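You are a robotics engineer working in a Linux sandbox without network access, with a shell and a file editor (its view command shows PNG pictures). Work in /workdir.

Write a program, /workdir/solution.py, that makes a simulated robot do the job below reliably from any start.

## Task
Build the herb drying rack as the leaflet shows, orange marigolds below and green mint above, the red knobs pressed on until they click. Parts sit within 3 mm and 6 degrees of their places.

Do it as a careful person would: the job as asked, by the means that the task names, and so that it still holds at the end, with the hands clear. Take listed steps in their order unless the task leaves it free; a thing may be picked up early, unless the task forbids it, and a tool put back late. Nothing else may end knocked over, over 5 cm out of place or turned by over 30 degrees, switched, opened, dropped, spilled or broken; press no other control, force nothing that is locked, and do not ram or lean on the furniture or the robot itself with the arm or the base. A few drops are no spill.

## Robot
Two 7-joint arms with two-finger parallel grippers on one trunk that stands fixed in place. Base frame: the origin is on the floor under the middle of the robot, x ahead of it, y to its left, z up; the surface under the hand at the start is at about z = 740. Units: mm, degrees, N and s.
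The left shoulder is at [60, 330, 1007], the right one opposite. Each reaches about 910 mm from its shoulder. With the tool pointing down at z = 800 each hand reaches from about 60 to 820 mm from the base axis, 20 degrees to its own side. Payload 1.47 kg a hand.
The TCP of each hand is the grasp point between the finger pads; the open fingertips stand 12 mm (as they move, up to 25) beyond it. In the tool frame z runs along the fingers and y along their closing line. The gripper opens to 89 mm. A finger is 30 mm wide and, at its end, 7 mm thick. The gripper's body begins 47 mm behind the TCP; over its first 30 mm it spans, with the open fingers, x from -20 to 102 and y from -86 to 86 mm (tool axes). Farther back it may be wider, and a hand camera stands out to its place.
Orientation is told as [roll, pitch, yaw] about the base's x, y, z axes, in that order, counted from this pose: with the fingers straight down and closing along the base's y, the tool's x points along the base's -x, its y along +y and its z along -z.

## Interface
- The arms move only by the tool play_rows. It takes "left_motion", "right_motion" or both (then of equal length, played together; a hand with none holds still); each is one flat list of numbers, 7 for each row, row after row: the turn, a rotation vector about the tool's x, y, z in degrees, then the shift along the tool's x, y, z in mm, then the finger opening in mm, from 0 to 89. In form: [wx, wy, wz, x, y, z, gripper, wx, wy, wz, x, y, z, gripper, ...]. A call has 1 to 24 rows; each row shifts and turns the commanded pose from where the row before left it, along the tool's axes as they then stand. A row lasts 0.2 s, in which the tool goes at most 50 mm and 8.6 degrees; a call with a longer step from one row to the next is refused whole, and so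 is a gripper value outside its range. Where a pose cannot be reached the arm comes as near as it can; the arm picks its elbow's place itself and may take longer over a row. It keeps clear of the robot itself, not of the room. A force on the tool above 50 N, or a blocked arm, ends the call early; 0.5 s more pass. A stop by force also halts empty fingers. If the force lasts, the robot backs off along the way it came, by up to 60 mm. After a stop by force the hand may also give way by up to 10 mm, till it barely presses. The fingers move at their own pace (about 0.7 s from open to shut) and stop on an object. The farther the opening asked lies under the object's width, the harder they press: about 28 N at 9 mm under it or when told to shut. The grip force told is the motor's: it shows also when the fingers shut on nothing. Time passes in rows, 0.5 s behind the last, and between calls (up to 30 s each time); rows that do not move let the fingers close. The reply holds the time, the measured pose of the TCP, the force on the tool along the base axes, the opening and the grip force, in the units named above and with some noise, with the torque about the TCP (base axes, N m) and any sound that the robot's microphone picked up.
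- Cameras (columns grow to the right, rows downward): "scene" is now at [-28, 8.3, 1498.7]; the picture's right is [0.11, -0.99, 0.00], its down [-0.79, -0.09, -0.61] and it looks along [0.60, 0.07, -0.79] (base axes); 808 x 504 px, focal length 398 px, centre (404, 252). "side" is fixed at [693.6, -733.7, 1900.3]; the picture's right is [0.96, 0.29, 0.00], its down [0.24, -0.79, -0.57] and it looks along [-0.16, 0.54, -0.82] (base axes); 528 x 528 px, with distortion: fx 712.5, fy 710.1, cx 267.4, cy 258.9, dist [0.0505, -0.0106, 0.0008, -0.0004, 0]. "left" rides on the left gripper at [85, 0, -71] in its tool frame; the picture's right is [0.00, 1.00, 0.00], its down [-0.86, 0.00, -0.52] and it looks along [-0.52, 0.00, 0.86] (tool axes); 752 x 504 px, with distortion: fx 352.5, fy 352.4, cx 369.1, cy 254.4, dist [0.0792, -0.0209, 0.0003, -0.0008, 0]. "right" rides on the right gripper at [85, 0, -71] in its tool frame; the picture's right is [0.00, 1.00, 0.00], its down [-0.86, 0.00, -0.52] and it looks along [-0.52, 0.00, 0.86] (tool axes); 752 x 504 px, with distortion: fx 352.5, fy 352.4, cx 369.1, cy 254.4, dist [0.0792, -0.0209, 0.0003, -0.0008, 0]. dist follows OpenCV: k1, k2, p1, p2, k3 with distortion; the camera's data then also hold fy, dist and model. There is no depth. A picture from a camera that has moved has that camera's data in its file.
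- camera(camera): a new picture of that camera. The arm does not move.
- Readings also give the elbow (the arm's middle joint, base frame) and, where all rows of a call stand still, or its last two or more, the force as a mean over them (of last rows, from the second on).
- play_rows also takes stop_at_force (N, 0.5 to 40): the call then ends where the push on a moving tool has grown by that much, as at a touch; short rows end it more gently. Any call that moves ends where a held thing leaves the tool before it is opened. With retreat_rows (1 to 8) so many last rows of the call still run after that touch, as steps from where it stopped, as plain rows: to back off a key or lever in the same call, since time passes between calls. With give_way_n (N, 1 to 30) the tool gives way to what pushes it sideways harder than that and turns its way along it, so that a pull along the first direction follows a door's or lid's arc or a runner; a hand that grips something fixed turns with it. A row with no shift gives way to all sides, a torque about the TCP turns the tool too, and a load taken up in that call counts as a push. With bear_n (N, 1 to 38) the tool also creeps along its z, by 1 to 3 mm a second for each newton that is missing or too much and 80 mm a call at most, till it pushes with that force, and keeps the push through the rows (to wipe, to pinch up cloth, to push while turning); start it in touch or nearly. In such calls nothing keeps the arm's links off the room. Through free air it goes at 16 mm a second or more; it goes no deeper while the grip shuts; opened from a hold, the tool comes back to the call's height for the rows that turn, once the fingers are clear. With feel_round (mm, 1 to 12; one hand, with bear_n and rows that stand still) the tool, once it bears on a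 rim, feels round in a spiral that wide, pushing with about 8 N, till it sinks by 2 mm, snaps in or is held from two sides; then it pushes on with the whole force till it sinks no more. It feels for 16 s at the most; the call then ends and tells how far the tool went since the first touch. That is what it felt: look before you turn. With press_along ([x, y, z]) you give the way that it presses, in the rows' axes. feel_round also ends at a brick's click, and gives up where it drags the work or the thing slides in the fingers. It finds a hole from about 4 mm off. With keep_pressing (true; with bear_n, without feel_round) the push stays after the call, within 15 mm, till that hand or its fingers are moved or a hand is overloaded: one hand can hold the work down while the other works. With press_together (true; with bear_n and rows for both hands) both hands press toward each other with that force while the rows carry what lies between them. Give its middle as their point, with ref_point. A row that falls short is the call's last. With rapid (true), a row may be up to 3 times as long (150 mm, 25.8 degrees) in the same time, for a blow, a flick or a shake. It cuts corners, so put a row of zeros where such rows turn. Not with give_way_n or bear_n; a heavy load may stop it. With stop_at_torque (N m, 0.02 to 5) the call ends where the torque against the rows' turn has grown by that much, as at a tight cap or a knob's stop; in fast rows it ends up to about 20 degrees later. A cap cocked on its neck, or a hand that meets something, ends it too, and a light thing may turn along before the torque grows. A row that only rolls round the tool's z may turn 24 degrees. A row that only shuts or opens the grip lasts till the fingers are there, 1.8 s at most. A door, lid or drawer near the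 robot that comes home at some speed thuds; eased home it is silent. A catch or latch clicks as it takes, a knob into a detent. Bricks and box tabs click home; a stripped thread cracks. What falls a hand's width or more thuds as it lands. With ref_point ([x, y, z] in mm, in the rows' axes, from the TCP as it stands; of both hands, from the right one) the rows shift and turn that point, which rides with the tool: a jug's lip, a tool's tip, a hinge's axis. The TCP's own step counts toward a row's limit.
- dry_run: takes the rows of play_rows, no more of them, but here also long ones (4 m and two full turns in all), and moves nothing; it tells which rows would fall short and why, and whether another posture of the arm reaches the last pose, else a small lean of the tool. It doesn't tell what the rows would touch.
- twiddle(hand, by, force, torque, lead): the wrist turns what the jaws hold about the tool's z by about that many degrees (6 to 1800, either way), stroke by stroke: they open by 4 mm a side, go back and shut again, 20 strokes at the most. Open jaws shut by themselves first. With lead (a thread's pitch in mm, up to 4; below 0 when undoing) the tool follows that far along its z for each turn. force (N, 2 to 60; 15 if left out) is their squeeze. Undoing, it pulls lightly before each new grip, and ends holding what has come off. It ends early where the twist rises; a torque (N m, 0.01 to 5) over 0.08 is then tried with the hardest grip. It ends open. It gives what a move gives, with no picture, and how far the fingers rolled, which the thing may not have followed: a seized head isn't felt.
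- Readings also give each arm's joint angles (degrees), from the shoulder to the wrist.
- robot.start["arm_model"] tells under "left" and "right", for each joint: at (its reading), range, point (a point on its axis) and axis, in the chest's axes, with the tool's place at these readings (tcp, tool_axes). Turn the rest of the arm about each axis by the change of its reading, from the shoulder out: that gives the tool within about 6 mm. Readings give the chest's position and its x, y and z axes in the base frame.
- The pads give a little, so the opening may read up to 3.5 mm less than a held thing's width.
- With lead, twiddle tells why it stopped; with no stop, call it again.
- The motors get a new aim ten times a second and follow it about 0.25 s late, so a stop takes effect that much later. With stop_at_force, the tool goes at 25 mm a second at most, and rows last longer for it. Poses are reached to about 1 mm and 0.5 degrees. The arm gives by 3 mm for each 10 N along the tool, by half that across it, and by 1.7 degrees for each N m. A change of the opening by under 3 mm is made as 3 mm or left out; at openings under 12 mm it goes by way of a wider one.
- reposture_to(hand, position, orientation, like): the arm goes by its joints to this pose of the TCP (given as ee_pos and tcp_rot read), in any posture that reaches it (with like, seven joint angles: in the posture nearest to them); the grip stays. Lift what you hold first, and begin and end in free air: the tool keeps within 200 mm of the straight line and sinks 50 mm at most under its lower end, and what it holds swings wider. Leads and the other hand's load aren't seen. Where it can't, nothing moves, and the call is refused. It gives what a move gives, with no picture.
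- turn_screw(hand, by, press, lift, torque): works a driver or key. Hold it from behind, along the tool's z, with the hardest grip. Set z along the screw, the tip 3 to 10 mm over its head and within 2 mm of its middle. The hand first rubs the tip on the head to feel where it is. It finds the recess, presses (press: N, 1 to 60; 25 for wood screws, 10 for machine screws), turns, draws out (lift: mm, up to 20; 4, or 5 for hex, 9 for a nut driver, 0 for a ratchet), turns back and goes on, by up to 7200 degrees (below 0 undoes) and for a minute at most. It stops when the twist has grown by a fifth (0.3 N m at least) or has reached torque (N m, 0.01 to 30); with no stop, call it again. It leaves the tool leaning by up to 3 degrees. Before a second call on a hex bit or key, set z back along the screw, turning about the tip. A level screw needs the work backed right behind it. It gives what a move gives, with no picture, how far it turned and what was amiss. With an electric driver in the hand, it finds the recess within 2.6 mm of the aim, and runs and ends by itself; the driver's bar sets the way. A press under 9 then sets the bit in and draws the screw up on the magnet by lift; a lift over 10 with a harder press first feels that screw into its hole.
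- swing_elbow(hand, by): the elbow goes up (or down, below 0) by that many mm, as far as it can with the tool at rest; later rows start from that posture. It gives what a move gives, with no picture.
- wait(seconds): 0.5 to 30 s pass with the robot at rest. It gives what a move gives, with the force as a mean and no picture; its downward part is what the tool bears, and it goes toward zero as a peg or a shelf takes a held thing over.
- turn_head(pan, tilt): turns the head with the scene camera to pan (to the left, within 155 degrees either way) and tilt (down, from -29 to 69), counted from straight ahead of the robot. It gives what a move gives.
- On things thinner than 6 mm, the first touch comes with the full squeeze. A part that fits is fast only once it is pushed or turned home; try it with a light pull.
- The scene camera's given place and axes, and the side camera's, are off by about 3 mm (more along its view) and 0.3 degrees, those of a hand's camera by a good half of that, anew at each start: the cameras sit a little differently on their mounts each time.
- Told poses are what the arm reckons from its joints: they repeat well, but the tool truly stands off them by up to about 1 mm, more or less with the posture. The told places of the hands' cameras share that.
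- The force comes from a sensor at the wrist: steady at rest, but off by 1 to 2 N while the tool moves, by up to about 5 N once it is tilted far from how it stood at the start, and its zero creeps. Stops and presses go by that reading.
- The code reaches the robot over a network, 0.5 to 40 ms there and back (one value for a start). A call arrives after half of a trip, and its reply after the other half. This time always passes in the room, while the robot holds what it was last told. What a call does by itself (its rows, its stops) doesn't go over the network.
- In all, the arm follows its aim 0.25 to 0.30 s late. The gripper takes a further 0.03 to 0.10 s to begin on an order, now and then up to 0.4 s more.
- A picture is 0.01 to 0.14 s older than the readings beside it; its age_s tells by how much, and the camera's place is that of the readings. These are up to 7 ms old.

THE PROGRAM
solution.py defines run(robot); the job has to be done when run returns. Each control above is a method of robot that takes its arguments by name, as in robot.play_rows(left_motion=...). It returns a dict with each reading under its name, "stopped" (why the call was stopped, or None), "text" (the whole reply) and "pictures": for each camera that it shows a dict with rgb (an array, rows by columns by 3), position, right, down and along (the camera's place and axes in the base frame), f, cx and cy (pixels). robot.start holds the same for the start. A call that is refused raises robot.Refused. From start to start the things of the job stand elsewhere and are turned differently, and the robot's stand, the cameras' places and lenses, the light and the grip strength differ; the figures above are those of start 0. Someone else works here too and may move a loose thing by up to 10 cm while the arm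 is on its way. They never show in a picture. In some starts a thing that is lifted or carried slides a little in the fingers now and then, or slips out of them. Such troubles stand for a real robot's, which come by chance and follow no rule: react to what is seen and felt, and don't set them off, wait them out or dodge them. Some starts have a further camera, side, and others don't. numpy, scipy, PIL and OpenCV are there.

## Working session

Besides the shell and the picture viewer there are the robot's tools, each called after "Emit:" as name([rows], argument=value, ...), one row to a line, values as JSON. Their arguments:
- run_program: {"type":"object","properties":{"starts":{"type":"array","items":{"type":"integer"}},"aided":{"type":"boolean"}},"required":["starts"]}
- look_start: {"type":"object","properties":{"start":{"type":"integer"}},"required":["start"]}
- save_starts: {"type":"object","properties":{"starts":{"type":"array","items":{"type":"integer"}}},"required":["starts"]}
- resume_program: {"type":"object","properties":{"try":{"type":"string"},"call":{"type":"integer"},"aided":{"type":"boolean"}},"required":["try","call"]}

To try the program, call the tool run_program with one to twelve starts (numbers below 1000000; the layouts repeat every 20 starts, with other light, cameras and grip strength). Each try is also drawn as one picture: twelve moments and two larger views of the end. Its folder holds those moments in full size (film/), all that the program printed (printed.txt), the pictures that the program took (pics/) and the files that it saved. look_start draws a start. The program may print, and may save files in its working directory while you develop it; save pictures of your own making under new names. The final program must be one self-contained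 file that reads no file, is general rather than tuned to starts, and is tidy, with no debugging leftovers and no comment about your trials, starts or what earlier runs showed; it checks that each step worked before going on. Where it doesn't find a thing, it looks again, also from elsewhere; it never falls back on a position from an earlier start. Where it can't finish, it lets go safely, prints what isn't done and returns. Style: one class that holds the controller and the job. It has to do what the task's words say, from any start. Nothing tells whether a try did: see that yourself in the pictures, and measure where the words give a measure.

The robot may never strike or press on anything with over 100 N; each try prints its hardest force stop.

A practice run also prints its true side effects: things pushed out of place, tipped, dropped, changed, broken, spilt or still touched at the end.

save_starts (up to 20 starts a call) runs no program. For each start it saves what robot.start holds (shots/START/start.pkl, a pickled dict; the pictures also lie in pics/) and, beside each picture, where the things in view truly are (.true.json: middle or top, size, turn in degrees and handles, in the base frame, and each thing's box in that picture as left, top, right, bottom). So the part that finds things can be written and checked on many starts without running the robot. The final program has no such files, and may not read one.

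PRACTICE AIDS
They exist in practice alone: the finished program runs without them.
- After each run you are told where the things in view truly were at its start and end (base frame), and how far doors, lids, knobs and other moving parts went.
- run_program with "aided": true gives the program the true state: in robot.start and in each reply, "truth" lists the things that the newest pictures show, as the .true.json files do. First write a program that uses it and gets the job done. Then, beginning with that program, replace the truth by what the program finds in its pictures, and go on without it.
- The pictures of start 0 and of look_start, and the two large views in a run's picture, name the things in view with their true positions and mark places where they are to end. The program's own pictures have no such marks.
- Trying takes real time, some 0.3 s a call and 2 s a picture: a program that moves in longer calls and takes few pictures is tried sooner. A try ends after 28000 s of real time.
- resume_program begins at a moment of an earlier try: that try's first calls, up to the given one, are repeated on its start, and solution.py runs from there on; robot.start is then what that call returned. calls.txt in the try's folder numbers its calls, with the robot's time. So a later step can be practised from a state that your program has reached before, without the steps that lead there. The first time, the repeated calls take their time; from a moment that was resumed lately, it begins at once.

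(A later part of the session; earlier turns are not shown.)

```bash
cd /workdir && wc -l src/*.py dev/tail.py && cat src/a_geom.py
```

```text
  279 src/a_geom.py
  281 src/b_vision.py
  127 src/c_plan.py
  499 src/d_job.py
   67 dev/tail.py
 1253 total
"""Builds the herb drying rack: short posts, marigold screen, long posts, mint screen, knobs.

Lengths are in mm, angles in degrees, forces in N. A pose is a 4 x 4 matrix.
A part's own frame has its origin in the middle of its foot, with z up.
The parts are found and measured with the hand cameras, by matching models of them to the pictures.
"""
from itertools import product
from types import SimpleNamespace

import cv2
import numpy as np
from scipy.optimize import linear_sum_assignment
from scipy.spatial import Delaunay
from scipy.spatial.transform import Rotation

UP = np.array([0.0, 0.0, 1.0])
TABLE = 740.0
UNKNOWN, BLUE, PALE, BROWN, DARK, RED, ORANGE, GREEN, WHITE = range(9)

# ---------------------------------------------------------------- poses


def rotation(vectors):
    return Rotation.from_rotvec(np.asarray(vectors, float), degrees=True).as_matrix()


def rotation_vector(turn):
    return Rotation.from_matrix(turn).as_rotvec(degrees=True)


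def pose(position=(0, 0, 0), turn=np.eye(3)):
    """One pose, or a stack of them if the arguments are stacks."""
    position = np.asarray(position, float)
    matrix = np.tile(np.eye(4), np.broadcast_shapes(position.shape[:-1], turn.shape[:-2]) + (1, 1))
    matrix[..., :3, 3], matrix[..., :3, :3] = position, turn
    return matrix


def spins(angles):
    """Poses that are turned about z by these angles."""
    return pose(turn=rotation(np.multiply.outer(angles, UP)))


def raised(matrix, height):
    return pose(UP * height) @ matrix


def inverse(matrix):
    return np.linalg.inv(matrix)


def apply(matrix, points):
    return np.asarray(points, float) @ matrix[:3, :3].T + matrix[:3, 3]


def norm(vectors):
    return np.linalg.norm(vectors, axis=-1)


def unit(vectors):
    return vectors / np.maximum(norm(vectors), 1e-9)[..., None]


def heading(vectors):
    return np.degrees(np.arctan2(vectors[..., 1], vectors[..., 0]))


def slant(vectors):
    """The angle of unit vectors from straight up."""
    return np.degrees(np.arccos(np.clip(vectors[..., 2], -1, 1)))


def wrap(angle, period=360.0):
    return (angle + period / 2) % period - period / 2


def grid(*axes):
    return np.array(list(product(*axes)), float)


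def ring(radius, height, count):
    angles = np.arange(count) * 2 * np.pi / count
    return np.c_[radius * np.cos(angles), radius * np.sin(angles), np.full(count, height)]

# ---------------------------------------------------------------- shapes
# A shape is a list of solids. Each solid knows the colours that it may show and points on its skin.


def block(x, y, z, colours=(), spacing=8.0):
    """A box between the limits x, y and z."""
    low, high = np.sort(np.array([x, y, z], float)).T
    points = grid(*(np.linspace(a, b, int((b - a) / spacing) + 2) for a, b in zip(low, high)))
    skin = points[((points == low) | (points == high)).any(axis=1)]
    return SimpleNamespace(profile=None, low=low, high=high, colours=colours, skin=skin)


def turned(profile, colours=(), x=0.0, y=0.0, bore=0.0):
    """A solid of revolution from its (radius, height) profile; bore is the radius of a hole in its top."""
    profile, centre = np.array(profile, float), np.array([x, y, 0.0])
    skin = np.vstack([ring(radius, z, max(10, int(radius * 0.7))) for a, b in zip(profile, profile[1:])
                      for radius, z in np.linspace(a, b, int(norm(b - a) / 8) + 2)])
    return SimpleNamespace(profile=profile, centre=centre, bore=bore, colours=colours, skin=skin + centre)


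def post(body, height, colours):
    return [turned([(10.5, 0), (10.5, body), (5, body), (5, height - 1.8), (3.2, height)], colours)]


def screen(herb):
    wood = (PALE, BROWN, DARK, WHITE)
    return ([block((-88, 88), (-58, 58), (0, 4), (herb, BROWN)), block((-7, 7), (-53, 53), (0, 26), wood)]
            + [turned([(12, 0), (12, 16)], wood, x, y, bore=6.0) for x, y in CORNERS]
            + [block((-88, 88), (y - 5, y + 5), (0, 15.5), wood) for y in (-58, 58)]
            + [block((x - 5, x + 5), (-58, 58), (0, 15.5), wood) for x in (-88, 88)])


def fingers(opening):
    """The fingers in the tool's frame; they swing forward as they shut."""
    tip, gap = np.sqrt(55 ** 2 - (opening / 2 - 9) ** 2) - 30, opening / 2
    return [block((-15.5, 15.5), (side * gap, side * (gap + thickness)), (tip - back, tip - front), spacing=5.0)
            for side in (-1, 1) for thickness, front, back in ((7.5, 0, 12), (15, 12, 62))]


def gripper(opening):
    """Fingers, knuckles, body, camera and wrist in the tool's frame."""
    span = 58 + opening / 3
    return fingers(opening) + [
        block((-15, 15), (-opening / 2 - 30, opening / 2 + 30), (-47, -25)),
        block((-15, 15), (-span, span), (-85, -42)),
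        block((-24, 24), (-54, 54), (-62, -47)), block((-37, 37), (-54, 54), (-155, -62)),
        block((-57, -37), (-30, 30), (-123, -85)),
        block((76, 100), (-18, 18), (-82, -67)), block((76, 111), (-18, 18), (-104, -82)),
        block((37, 90), (-10, 10), (-135, -95)),
        turned([(40, -190), (40, -155)]), turned([(50, -290), (50, -190)])]


CORNERS = np.array([(88.0, 58.0), (-88.0, 58.0), (-88.0, -58.0), (88.0, -58.0)])
ROUND = ("short", "long", "knob")
SHAPES = {
    "leaflet": [block((6 * step, 192 - 6 * step), (-210, 210), (16.6 * step, 16.6 * step + 16.6), range(9), 30.0)
                for step in range(16)],
    "base": [block((-106, 106), (-76, 76), (0, 22), (BROWN,))]
    + [turned([(5, 22), (5, 35.2), (3.2, 37)], (PALE, WHITE), x, y) for x, y in CORNERS],
    "marigold": screen(ORANGE),
    "mint": screen(GREEN),
    "knob": [turned([(10, 0), (10, 13), (12, 15), (12, 23), (6, 28)], (RED, DARK))],
    "short": post(50, 81, (DARK, BROWN)),
    "long": post(70, 98, (PALE, WHITE, BROWN)),
}


def skin(shape):
    return np.vstack([solid.skin for solid in shape])


def height(kind):
    return skin(SHAPES[kind])[:, 2].max()


def equivalents(kind, place):
    """The poses in which a part looks just the same; a round part that leans or lies gets a level y axis."""
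    if kind not in ROUND:
        return place @ spins(np.array([0, 180]))
    if abs(place[2, 2]) > 0.985:
        return place @ spins(np.arange(0, 360, 15))
    return place @ spins(heading(place[2, :3]) + np.array([0, 180]))


def turned_like(kind, place, model):
    """Of the equivalent poses, the one that is turned most like the model."""
    return max(equivalents(kind, place), key=lambda other: np.trace(other[:3, :3].T @ model[:3, :3]))


def body(shape, place):
    """A shape at a pose."""
    return SimpleNamespace(shape=shape, pose=place)


def hidden(thing, points, eye, margin=-0.15):
    """Which points does the thing, grown by the margin, hide from the eye?"""
    points, eye = apply(inverse(thing.pose), points), apply(inverse(thing.pose), eye)
    ray = np.where(np.abs(eye - points) < 1e-6, 1e-6, eye - points)
    covered = np.zeros(len(points), bool)
    for solid in thing.shape:
        if solid.profile is None:
            a, b = (solid.low - margin - points) / ray, (solid.high + margin - points) / ray
            covered |= np.maximum(np.minimum(a, b).max(1), 0) < np.minimum(np.maximum(a, b).min(1), 1)
            continue
        start = points - solid.centre
        for (r0, z0), (r1, z1) in zip(solid.profile, solid.profile[1:]):
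            if z1 == z0:
                continue
            a, b = (z0 - margin - start[:, 2]) / ray[:, 2], (z1 + margin - start[:, 2]) / ray[:, 2]
            enter, leave = np.maximum(np.minimum(a, b), 0), np.minimum(np.maximum(a, b), 1)
            slope = (r1 - r0) / (z1 - z0)
            radius, growth = r0 + margin + slope * (start[:, 2] - z0), slope * ray[:, 2]
            qa = (ray[:, :2] ** 2).sum(1) - growth ** 2
            qb = (ray[:, :2] * start[:, :2]).sum(1) - radius * growth
            qc = (start[:, :2] ** 2).sum(1) - radius ** 2
            nearest = np.clip(-qb / np.maximum(qa, 1e-9), enter, leave)
            inside = np.min([qa * t * t + 2 * qb * t + qc for t in (enter, nearest, leave)], axis=0) < 0
            covered |= inside & (enter < leave)
    return covered


def clearance(things, points, enough=25.0):
    """The least distance of the points from the things, as far as it is under enough."""
    least = enough
    for thing in things:
        local, extent = apply(inverse(thing.pose), points), skin(thing.shape)
        local = local[((local > extent.min(0) - least) & (local < extent.max(0) + least)).all(axis=1)]
        for solid in thing.shape if len(local) else ():
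            if solid.profile is None:
                gaps = [np.maximum(solid.low - local, local - solid.high)]
            else:
                radial, z = norm((local - solid.centre)[:, :2]), local[:, 2]
                gaps = [np.c_[radial - max(r0, r1), np.maximum(z0 - z, z - z1)]
                        for (r0, z0), (r1, z1) in zip(solid.profile, solid.profile[1:]) if z1 > z0]
            least = min(least, *((norm(np.maximum(gap, 0)) + np.minimum(gap.max(1), 0)).min() for gap in gaps))
    return least


def support(things, points):
    """The height of the table, the base or a screen's floor under each point."""
    level = np.full(len(points), TABLE)
    for thing in things:
        floor = thing.shape[0]
        if floor.profile is None:
            local = apply(inverse(thing.pose), points)
            over = (np.abs(local[:, :2]) < floor.high[:2]).all(axis=1)
            level[over] = np.maximum(level[over], thing.pose[2, 3] + floor.high[2])
    return level


def outline(thing, eye, spacing=2.0):
    """Points and tangents along the edges of a thing that face the eye."""
    eye = apply(inverse(thing.pose), eye)
    points, tangents = [], []

    def line(a, b, step):
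        count = max(1, int(norm(b - a) / step))
        points.append(a + np.outer((np.arange(count) + 0.5) / count, b - a))
        tangents.append(np.tile(unit(b - a), (count, 1)))

    def circle(centre, radius, faces=None):
        radial = ring(1.0, 0.0, max(12, int(3 * np.pi * radius / spacing)))
        rim, keep = centre + radius * radial, np.ones(len(radial), bool)
        if faces is not None:
            below, above = (((eye - rim) * (radial * out + UP * up)).sum(1) > 0 for out, up in faces)
            keep = below != above
        points.append(rim[keep])
        tangents.append(np.cross(UP, radial)[keep])

    for solid in thing.shape:
        if solid.profile is None:
            (x0, y0, _), (x1, y1, z1) = solid.low, solid.high
            top = np.array([(x0, y0, z1), (x1, y0, z1), (x1, y1, z1), (x0, y1, z1)])
            for a, b in zip(top, np.roll(top, 1, 0)):
                line(a, b, spacing * 3)
            continue
        profile, local = solid.profile, eye - solid.centre
        closed = np.vstack([(0, profile[0, 1]), profile, (0, profile[-1, 1])])
        faces = np.diff(closed, axis=0)[:, ::-1] * (1, -1)
        for (radius, z), below, above in zip(profile, faces, faces[1:]):
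            if below[0] * above[1] > below[1] * above[0]:
                whole = solid.bore and z == profile[-1, 1]
                circle(solid.centre + UP * z, radius, None if whole else (below, above))
        if solid.bore:
            circle(solid.centre + UP * profile[-1, 1], solid.bore)
        for (r0, z0), (r1, z1) in zip(profile, profile[1:]):
            if z1 - z0 < 3:
                continue
            cosine = (r0 + (r1 - r0) / (z1 - z0) * (local[2] - z0)) / max(norm(local[:2]), 1e-6)
            for side in (-1, 1) if abs(cosine) < 1 else ():
                angle = np.arctan2(local[1], local[0]) + side * np.arccos(cosine)
                radial = np.array([np.cos(angle), np.sin(angle), 0])
                line(solid.centre + radial * r0 + UP * z0, solid.centre + radial * r1 + UP * z1, spacing)
    return apply(thing.pose, np.vstack(points)), np.vstack(tangents) @ thing.pose[:3, :3].T
```

```bash
cd /workdir && cat src/b_vision.py
```

```text
# ---------------------------------------------------------------- pictures


def classify(rgb):
    """Each pixel's colour, judged against the table's blue so that the light and the camera's cast drop out."""
    logs = np.log(rgb + 6)
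    blueness = np.where((logs[..., 2] - logs[..., 1] > -0.08) & (rgb[..., 1] > 40), logs[..., 2] - logs[..., 0], -9)
    table = blueness >= np.percentile(blueness, 95) - 0.13
    red, green, blue = np.moveaxis(logs - np.median(logs[table], axis=0), 2, 0)
    warmth = red - blue
    blush = red - green - 0.52 * warmth
    rules = [((warmth < 0.17) & (np.abs(blush) < 0.12), BLUE), (blush < -0.17, GREEN),
             ((blush > 0.23) & (warmth > 0.8), RED), ((green < -0.65) & (warmth > 0.58) & (blush > 0.03), DARK),
             (warmth > 1.2, ORANGE), (green < -0.6, UNKNOWN), (warmth > 0.87, BROWN), (warmth > 0.53, PALE),
             ((warmth > 0.28) & (green > 0.1), WHITE)]
    colours = np.select(*zip(*rules), UNKNOWN).astype(np.uint8)
    colours[[0, -1]], colours[:, [0, -1]] = UNKNOWN, UNKNOWN
    return colours


def make_view(picture, tool, opening):
    rgb = cv2.GaussianBlur(picture["rgb"].astype(np.float32), (0, 0), 0.7)
    return SimpleNamespace(
        rgb=rgb, colours=classify(rgb), fingers=body(fingers(opening), tool), eye=np.array(picture["position"]),
        axes=np.array([picture["right"], picture["down"], picture["along"]]),
        focal=np.array([picture["f"], picture.get("fy", picture["f"])]),
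        centre=np.array([picture["cx"], picture["cy"]]), lens=picture.get("dist", [0.0] * 5))


def project(view, points):
    """The pixels of points; those outside the field of view land outside the picture."""
    local = (points - view.eye) @ view.axes.T
    x, y = np.moveaxis(local[..., :2] / np.maximum(local[..., 2:], 1.0), -1, 0)
    k1, k2, p1, p2, k3 = view.lens
    x, y = np.clip(x, -9, 9), np.clip(y, -9, 9)
    r2 = np.minimum(x * x + y * y, 2.5)
    scale = 1 + r2 * (k1 + r2 * (k2 + r2 * k3))
    return np.stack([x * scale + 2 * p1 * x * y + p2 * (r2 + 2 * x * x),
                     y * scale + 2 * p2 * x * y + p1 * (r2 + 2 * y * y)], axis=-1) * view.focal + view.centre


def colours_at(view, points):
    pixels = np.clip(np.rint(project(view, points)).astype(int), 0, np.array(view.colours.shape[::-1]) - 1)
    return view.colours[pixels[..., 1], pixels[..., 0]]


def without(view, things):
    """The view with all pixels that the fingers or these things account for set to UNKNOWN."""
    colours = view.colours.copy()
    for thing in [view.fingers, *things]:
        masks = {}
        for solid in thing.shape:
            points = apply(thing.pose, solid.skin)
            points = points[(points - view.eye) @ view.axes[2] > 20]
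            if len(points):
                hull = cv2.convexHull(np.rint(project(view, points)).astype(np.int32))
                mask = masks.setdefault(solid.colours or range(9), np.zeros_like(colours))
                cv2.fillConvexPoly(mask, hull, 1)
                cv2.polylines(mask, [hull], True, 1, 9)
        for own, mask in masks.items():
            colours[mask > 0] *= ~np.isin(colours[mask > 0], own)
    return SimpleNamespace(**{**vars(view), "colours": colours})

# ---------------------------------------------------------------- finding things by their colours
# A pattern lists points of a thing, with what each colour that is seen there says for or against the thing.


def showing(colour, *alike):
    votes = np.full(9, -0.5)
    votes[[UNKNOWN, WHITE, BLUE]] = 0, 0, -1
    votes[list(alike)], votes[colour] = 0.3, 1
    return votes


def pattern(colour, *groups):
    """From the telling colour and groups of (points, votes, weight)."""
    return SimpleNamespace(
        colour=colour, points=np.vstack([points for points, _, _ in groups]), counted=None,
        votes=np.vstack([np.tile(votes * weight / len(points), (len(points), 1)) for points, votes, weight in groups]))


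def border(x, y, z):
    along = np.linspace(-1, 1, 9)
    return np.vstack([grid(along * x, (-y, y), (z,)), grid((-x, x), along[1::2] * y, (z,))])


def round_pattern(kind, colour, *alike):
    """The colour must fill the part and end around it; which outer points count depends on the angle of view."""
    radii, heights = SHAPES[kind][0].profile.T
    levels = np.linspace(2.5, heights[-1] - 2.5, 7 if kind != "knob" else 4)
    inner = np.vstack([ring(np.interp(z, heights, radii) - 2.5, z, 4) for z in levels])
    outer = np.vstack([ring(np.interp(z, heights, radii) + 4, z, 4) for z in levels]
                      + [ring(radii[0], -4, 4), ring(0, heights[-1] + 4, 1)])
    found = pattern(colour, (inner, showing(colour, *alike), 1.0), (outer, -np.eye(9)[colour], 1.5))
    part, sights = body(SHAPES[kind], pose()), rotation(np.outer(np.arange(0, 181, 10), (0, 1, 0))) @ UP * 1e4
    free = [~(hidden(part, outer, sight, 2.5) | hidden(part, outer, -sight, 2.5)) for sight in sights]
    found.counted = np.hstack([np.ones((len(free), len(inner))), free])
    return found


def screen_pattern(herb, *alike):
    frame = np.vstack([border(85, 55, 14), border(91, 61, 14), border(91, 61, 3), grid((-4, 4), (-40, 0, 40), (24,)),
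                       *(ring(10, 13, 4) + (x, y, 0) for x, y in CORNERS)])
    return pattern(herb, (frame, showing(PALE, BROWN, WHITE), 0.7),
                   (grid((-65, -45, -25, 25, 45, 65), (-35, -12, 12, 35), (8,)), showing(herb, *alike), 0.4))


def leaflet_points(*insets):
    """Points along the lower edges of the leaflet's front, that far inside them."""
    sheet = np.vstack([grid(np.linspace(-190, 190, 7), insets),
                       *(grid((inset - 210, 210 - inset), (20, 35, 50, 65)) for inset in insets)])
    return np.c_[sheet[:, 1] * 0.342, sheet[:, 0], sheet[:, 1] * 0.94]


PATTERNS = {
    "leaflet": pattern(WHITE, (leaflet_points(5, 16), showing(WHITE, PALE), 0.6),
                       (leaflet_points(-6, -20), np.eye(9)[BLUE] - np.eye(9)[WHITE], 0.6)),
    "base": pattern(BROWN, (np.vstack([border(102, 72, 22), border(60, 35, 22)]), showing(BROWN, PALE, DARK), 0.7),
                    (np.c_[CORNERS, np.full(4, 32)], showing(PALE, WHITE), 0.15),
                    (border(114, 84, 22), np.eye(9)[BLUE], 0.25)),
    "marigold": screen_pattern(ORANGE, BROWN),
    "mint": screen_pattern(GREEN),
    "knob": round_pattern("knob", RED, DARK),
    "short": round_pattern("short", DARK, BROWN),
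    "long": round_pattern("long", PALE, WHITE),
}


def agreement(views, kind, poses):
    """How well each pose fits, summed over the views: near 1 where the thing is seen, near -1 where it is not."""
    model, total = PATTERNS[kind], np.zeros(len(poses))
    for view in views:
        turns, places, counted = poses[:, :3, :3], poses[:, :3, 3], 1.0
        if kind in ROUND:
            axis = turns[:, :, 2]
            sight = unit(view.eye - places - axis * model.points[:, 2].mean())
            side = unit(np.cross(axis, sight) + 1e-6)
            turns = np.stack([np.cross(side, axis), side, axis], axis=2)
            counted = model.counted[np.rint(np.degrees(np.arccos((axis * sight).sum(1) * 0.9999)) / 10).astype(int)]
        seen = colours_at(view, model.points @ turns.transpose(0, 2, 1) + places[:, None])
        total += (model.votes[np.arange(len(model.points)), seen] * counted).sum(1)
    return total


def nudges(frame, steps):
    """Small motions, each a turn and a shift along the axes of the frame."""
    return frame @ pose(steps[..., 3:], rotation(steps[..., :3])) @ inverse(frame)


def polish(views, kind, start, frame, spread):
    """The best-agreeing pose near the start, and its agreement; spread is the doubt about the six nudges."""
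    random = np.random.default_rng(0)
    mean, width = np.zeros(6), np.ones(6)
    for _ in range(6):
        steps = mean + width * random.standard_normal((300, 6))
        scores = agreement(views, kind, nudges(frame, steps * spread) @ start) - 0.01 * (steps ** 2).sum(1)
        best = steps[np.argsort(-scores)[:20]]
        mean, width = best.mean(0), 0.7 * best.std(0) + 0.2 * width
    found = nudges(frame, mean * spread) @ start
    return found, agreement(views, kind, found[None])[0]


def attitudes(kind):
    """The ways a thing may rest, as (poses about its middle, height of that middle, how likely it is)."""
    if kind not in ROUND:
        angles = np.arange(-24, 25, 3) if kind == "leaflet" else np.arange(0, 180, 6)
        return [(spins(angles) @ pose(UP * -15), 15.0, 1.0)]
    middle = {"knob": 14.0, "short": 25.0, "long": 35.0}[kind]
    about = pose(UP * -middle)
    lying = spins(np.arange(0, 360, 15)) @ pose(turn=rotation((0, 86 if kind == "knob" else 90, 0))) @ about
    ways = [(about[None], middle, 1.0), (lying, 11.0, 0.85)]
    return ways + [(pose(turn=rotation((180, 0, 0)))[None] @ about, middle, 0.8)] * (kind == "knob")


def doubt(kind, place, shift, free=False):
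    """The frame and the spread of the nudges for a thing at rest; one that rests flat can only slide and swivel."""
    frame = pose(apply(place, UP * height(kind) * 0.4 * (kind in ROUND)))
    turn, lean = shift * (2.0 if kind in ROUND else 0.25 if kind == "leaflet" else 0.5), slant(place[:3, 2])
    if free or abs(wrap(lean, 90)) > 4.5:
        return frame, np.array([turn, turn, turn, shift, shift, 0.7 * shift])
    return frame, np.array([0.05, 0.05, 0.05 if kind in ROUND and abs(lean - 90) > 45 else turn, shift, shift, 0.05])


def candidates(views, kind, things, level=None):
    """The likeliest poses of a thing, best first, as (agreement, pose).

    It stands upright at the level if one is given, else it rests in any way on the table or the things."""
    step, window = (3.0, 3) if kind in ROUND else (11.0, 17) if kind == "leaflet" else (7.0, 9)
    xs, ys = np.arange(120, 1050, step), np.arange(-700, 800, step)
    spots = np.stack([*np.meshgrid(xs, ys), np.zeros((len(ys), len(xs)))], axis=-1).reshape(-1, 3)
    spots[:, 2] = TABLE

    def showing_at(points, colour):
        return sum(colours_at(view, points) == colour for view in views).reshape(len(ys), -1).astype(np.float32)

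    blue = cv2.findNonZero(cv2.erode(showing_at(spots, BLUE), np.ones((7, 7))))
    if blue is None:
        return []
    table = cv2.fillConvexPoly(np.zeros((len(ys), len(xs)), np.uint8), cv2.convexHull(blue), 1)
    table = table if kind in ROUND else cv2.dilate(table, np.ones((25, 25)))
    spots[:, 2] = level or support(things, spots)
    found = []
    for turns, middle, likelihood in attitudes(kind)[:1 if level else None]:
        middles = spots + UP * middle
        seeds = np.flatnonzero(cv2.blur(showing_at(middles, PATTERNS[kind].colour), (window, window)) * table > 0.2)
        if not len(seeds):
            continue
        poses = pose(middles[seeds])[:, None] @ turns
        scores = np.array([agreement(views, kind, poses[:, turn]) for turn in range(len(turns))]).T
        poses, scores = poses[np.arange(len(seeds)), scores.argmax(1)], scores.max(1)
        for _ in range(4):
            best = scores.argmax()
            if scores[best] < 0.2:
                break
            place, score = polish(views, kind, poses[best], *doubt(kind, poses[best], step))
            found.append((score * likelihood, place))
            if not level:
                place, score = polish(views, kind, place, *doubt(kind, place, 9, free=True))
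                found.append((score * 0.72, place))
            scores[norm(middles[seeds] - middles[seeds[best]]) < 6 * step] = -np.inf
    return sorted(found, key=lambda entry: -entry[0])

# ---------------------------------------------------------------- measuring things by their edges


def nearest_edges(view, points, tangents, reach):
    """For each point of an outline: the nearest strong edge across it, the direction to it and a weight."""
    pixels = project(view, points)
    along = unit(project(view, points + 0.1 * tangents) - pixels)
    across = along[:, ::-1] * (1, -1)
    offsets = np.arange(-reach - 1, reach + 1.01, 0.5)
    lines = pixels[:, None] + offsets[:, None] * across[:, None]
    profile = sum(cv2.remap(view.rgb, (lines + k * along[:, None]).astype(np.float32), None, cv2.INTER_LINEAR,
                            borderMode=cv2.BORDER_REPLICATE) for k in (-1, 0, 1)) / 3
    slope = norm(profile[:, 2:] - profile[:, :-2])
    before, here, after, offsets = slope[:, :-2], slope[:, 1:-1], slope[:, 2:], offsets[2:-2]
    peaks = here * (here >= np.maximum(before, after)) * np.exp(-(offsets / reach) ** 2)
    best = np.arange(len(points)), peaks.argmax(1)
    offset = offsets[best[1]] + 0.25 * (before - after)[best] / np.minimum((before - 2 * here + after)[best], -1e-6)
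    return pixels + across * offset[:, None], across, np.minimum(here[best] / 15, 1) * (peaks[best] > 3)


def fit_edges(view, pieces, others, frame, spread, reaches=(6, 3, 2), focus=None):
    """The motion that lays the pieces' edges on those in the view, and the share of them that then match.

    Edges near the focus point count most."""
    steps, share = np.zeros(6), 0.0
    for reach in reaches:
        motion = nudges(frame, steps * spread)
        moved = [body(piece.shape, motion @ piece.pose) for piece in pieces]
        points, tangents = map(np.vstack, zip(*(outline(piece, view.eye) for piece in moved)))
        pixels = project(view, points)
        seen = ((pixels > 4) & (pixels < np.array(view.colours.shape[::-1]) - 5)).all(axis=1)
        for thing, margin in [(piece, -0.15) for piece in moved] + [(other, 1.0) for other in [view.fingers, *others]]:
            seen[seen] = ~hidden(thing, points[seen], view.eye, margin)
        if seen.sum() < 12:
            return np.eye(4), 0.0
        edges, across, weights = nearest_edges(view, points[seen], tangents[seen], reach)
        points = apply(inverse(motion), points[seen])
        care = np.ones(len(points)) if focus is None else 0.15 + np.exp(-(norm(points - focus) / 35) ** 2)
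        for _ in range(4):
            trials = nudges(frame, (steps + np.vstack([np.zeros(6), 0.01 * np.eye(6)])) * spread)
            misses = np.array([((project(view, apply(trial, points)) - edges) * across).sum(1) for trial in trials])
            slopes, misses = (misses[1:] - misses[0]) / 0.01, misses[0]
            trust = care * weights / (1 + (4 * misses / reach) ** 2) * 100 / max(care.sum(), 25)
            steps = steps - np.linalg.solve(slopes * trust @ slopes.T + np.eye(6), slopes * trust @ misses + steps)
        share = np.average((np.abs(misses) < 1.2) & (weights > 0), weights=care)
    return nudges(frame, steps * spread), share



def fit_resting(view, kind, place, others):
    """The pose of a resting thing and the share of its edges that match.

    The camera sits a little off its told place, so a flat-resting thing may seem raised or tilted; that is undone."""
    frame, spread = doubt(kind, place, 2.5)
    motion, share = fit_edges(view, [body(SHAPES[kind], place)], others, frame,
                              np.maximum(spread, (0.3, 0.3, 0, 0, 0, 2.5)), (9, 5, 3, 2))
    step = inverse(frame) @ motion @ frame
    steps = np.r_[rotation_vector(step[:3, :3]), step[:3, 3]]
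    return nudges(frame, steps * (spread > 0.1)) @ place, share
```

```bash
cd /workdir && cat src/c_plan.py
```

```text
# ---------------------------------------------------------------- arms and grasps

SHOULDERS = {"left": np.array([60.0, 330.0, 1007.0]), "right": np.array([60.0, -330.0, 1007.0])}
DOWN = np.diag([-1.0, 1.0, -1.0])
OVER_POSTS = TABLE + 120
PLAY = 26.0


def upright_tool(position, yaw):
    return pose(position) @ spins(yaw) @ pose(turn=DOWN)


def wrist(hand, tools):
    """From the shoulder to the point of the tool's axis that lies level with the wrist."""
    return tools[..., :3, 3] - 247 * tools[..., :3, 2] - SHOULDERS[hand]


def twist(hand, tools):
    """The tool's turn against the arm; the last joint's stops lie at 0 and 360."""
    return (heading(tools[..., :3, 1]) - 90 - heading(wrist(hand, tools))) % 360


def strain(hand, tools):
    """How awkward tool poses are for an arm; infinite where it cannot reach them."""
    reach, axis = wrist(hand, tools), tools[..., :3, 2]
    stretch = np.hypot((reach * axis).sum(-1), norm(np.cross(reach, axis)) - 76)
    wrung, lean = np.abs(twist(hand, tools) - 180), slant(-axis)
    cost = np.maximum(stretch - 590, 0) / 30 + np.maximum(260 - stretch, 0) / 40 + np.maximum(wrung - 125, 0) / 25
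    return np.where((stretch > 641) | (stretch < 170) | (wrung > 160) | (lean > 62), np.inf, cost + lean / 18)


def crowding(things, tool, opening):
    """How tight it is for the gripper to come down to a pose; infinite where it would touch something."""
    points = apply(tool, skin(gripper(opening)))
    if points[:, 2].min() < TABLE + 0.5:
        return np.inf
    near = [thing for thing in things if norm(thing.pose[:2, 3] - tool[:2, 3]) < 450]
    gap = clearance(near, np.vstack([points + UP * lift for lift in (0, 30, 70, 130)]), 18.0)
    return np.inf if gap < 1 else (18 - gap) / 12 + max(7 - gap, 0)


def handles(kind):
    """The ways to hold a part, as (tool pose in the part's frame, width between the fingers, extra cost)."""
    if kind in ROUND:
        level, width = {"short": (39, 21), "long": (58, 21), "knob": (19.5, 24)}[kind]
        spots = [((0, 0, level), 0, width, 0)]
    else:
        spots = [((0, 0, 21), 90, 14, 0), ((88, 0, 12), 90, 10, 6), ((88, 0, 12), -90, 10, 6)]
        spots += [((x, 58, 12), yaw, 10, 6) for x in (-35, 35) for yaw in (0, 180)]
    tilts = range(-180, 180, 15) if kind in ROUND else range(-30, 31, 15)
    return [(upright_tool(point, yaw) @ pose(turn=rotation((0, tilt, 0))) @ pose(UP * -13), width, cost)
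            for point, yaw, width, cost in spots for tilt in tilts]


def off_floor(tools, floor):
    """The tool poses, each raised as far as its shut fingers need to stay over the floor."""
    lowest = (tools[:, None, 2] * np.c_[grid((-15.5, 15.5), (-20, 20), (25,)), np.ones(4)]).sum(-1).min(1)
    return pose(np.outer(np.maximum(floor + 2 - lowest, 0), UP)) @ tools


def choices(hand, tools, costs, things, opening, count=2):
    """The few best of some tool poses, as (cost, index)."""
    found = []
    for index in np.argsort(costs):
        if costs[index] >= (found[count - 1][0] if len(found) >= count else np.inf):
            break
        found = sorted(found + [(costs[index] + crowding(things, tools[index], opening), index)])
    return [entry for entry in found[:count] if np.isfinite(entry[0])]


def transfers(part, goals, things, twists, seating):
    """The best ways to bring a part to one of the goals, which are (pose, cost); twists are the arms' present ones."""
    starts = equivalents(part.kind, part.pose)
    ends = [(end, cost) for goal, cost in goals for end in equivalents(part.kind, goal)]
    ends, end_costs = map(np.array, zip(*ends))
    floor = support(things, part.pose[None, :3, 3])[0] if part.kind in ROUND else part.pose[2, 3] + 4
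    options, plans = [], []
    for hand, (handle, width, cost) in product(SHOULDERS, handles(part.kind)):
        picks = off_floor(starts @ handle, floor)
        costs = cost + strain(hand, picks) + np.abs(twist(hand, picks) - twists[hand]) / 400
        if np.isfinite(costs.min()) and not (seating and (cost or slant(-handle[:3, 2]) > 31)):
            options.append((costs.min(), hand, picks, costs, width))
    for least, hand, picks, costs, width in sorted(options, key=lambda option: option[0]):
        if len(plans) >= 8 and least > plans[7].cost:
            break
        for cost, index in choices(hand, picks, costs, things, width + PLAY):
            held = inverse(picks[index]) @ starts[index]
            puts = ends @ inverse(held)
            hovers = raised(puts, 45 if part.kind in ROUND else 70)
            put_costs = (end_costs + np.maximum(strain(hand, puts), strain(hand, hovers))
                         + np.abs(twist(hand, puts) - twist(hand, picks[index])) / 400)
            plans += [SimpleNamespace(cost=cost + more, hand=hand, width=width, start=starts[index], pick=picks[index],
                                      end=ends[other], put=puts[other])
                      for more, other in choices(hand, puts, put_costs, things, width + PLAY)]
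        plans.sort(key=lambda plan: plan.cost)
    return plans[:8]


def line(start, end, step, swivel=0.0):
    """Poses along the straight way to the end; of the turn, swivel degrees go about the upright."""
    rest = rotation_vector(start[:3, :3].T @ rotation(UP * -swivel) @ end[:3, :3])
    count = int(max(norm(end[:3, 3] - start[:3, 3]) / step, (abs(swivel) + norm(rest)) / 8)) + 1
    shares = np.arange(1, count + 1)[:, None] / count
    turns = rotation(shares * UP * swivel) @ start[:3, :3] @ rotation(shares * rest)
    return pose(start[:3, 3] + shares * (end[:3, 3] - start[:3, 3]), turns)


def rows(start, poses, opening):
    """The flat list of rows that leads through the poses."""
    steps = inverse(np.concatenate([start[None], poses[:-1]])) @ poses
    return np.c_[rotation_vector(steps[:, :3, :3]), steps[:, :3, 3], np.full(len(steps), opening)].ravel().tolist()


def swivel_between(hand, start, start_twist, end):
    """The turn about the upright that leads from start to end without passing the last joint's stops."""
    return twist(hand, end) - start_twist + heading(wrist(hand, end)) - heading(wrist(hand, start))


def flight(start, end, swivel, points, things):
    """The lowest two poses over start and end between which the points, fixed to the tool, pass over everything."""
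    for level in np.arange(OVER_POSTS, OVER_POSTS + 260, 15):
        first, last = (raised(tool, max(level - apply(tool, points)[:, 2].min(), 0)) for tool in (start, end))
        swept = np.vstack([apply(tool, points) for tool in line(first, last, 20, swivel)])
        if swept[:, 2].min() > OVER_POSTS - 8 and clearance(things, swept, 16.0) >= 16:
            break
    return first, last
```

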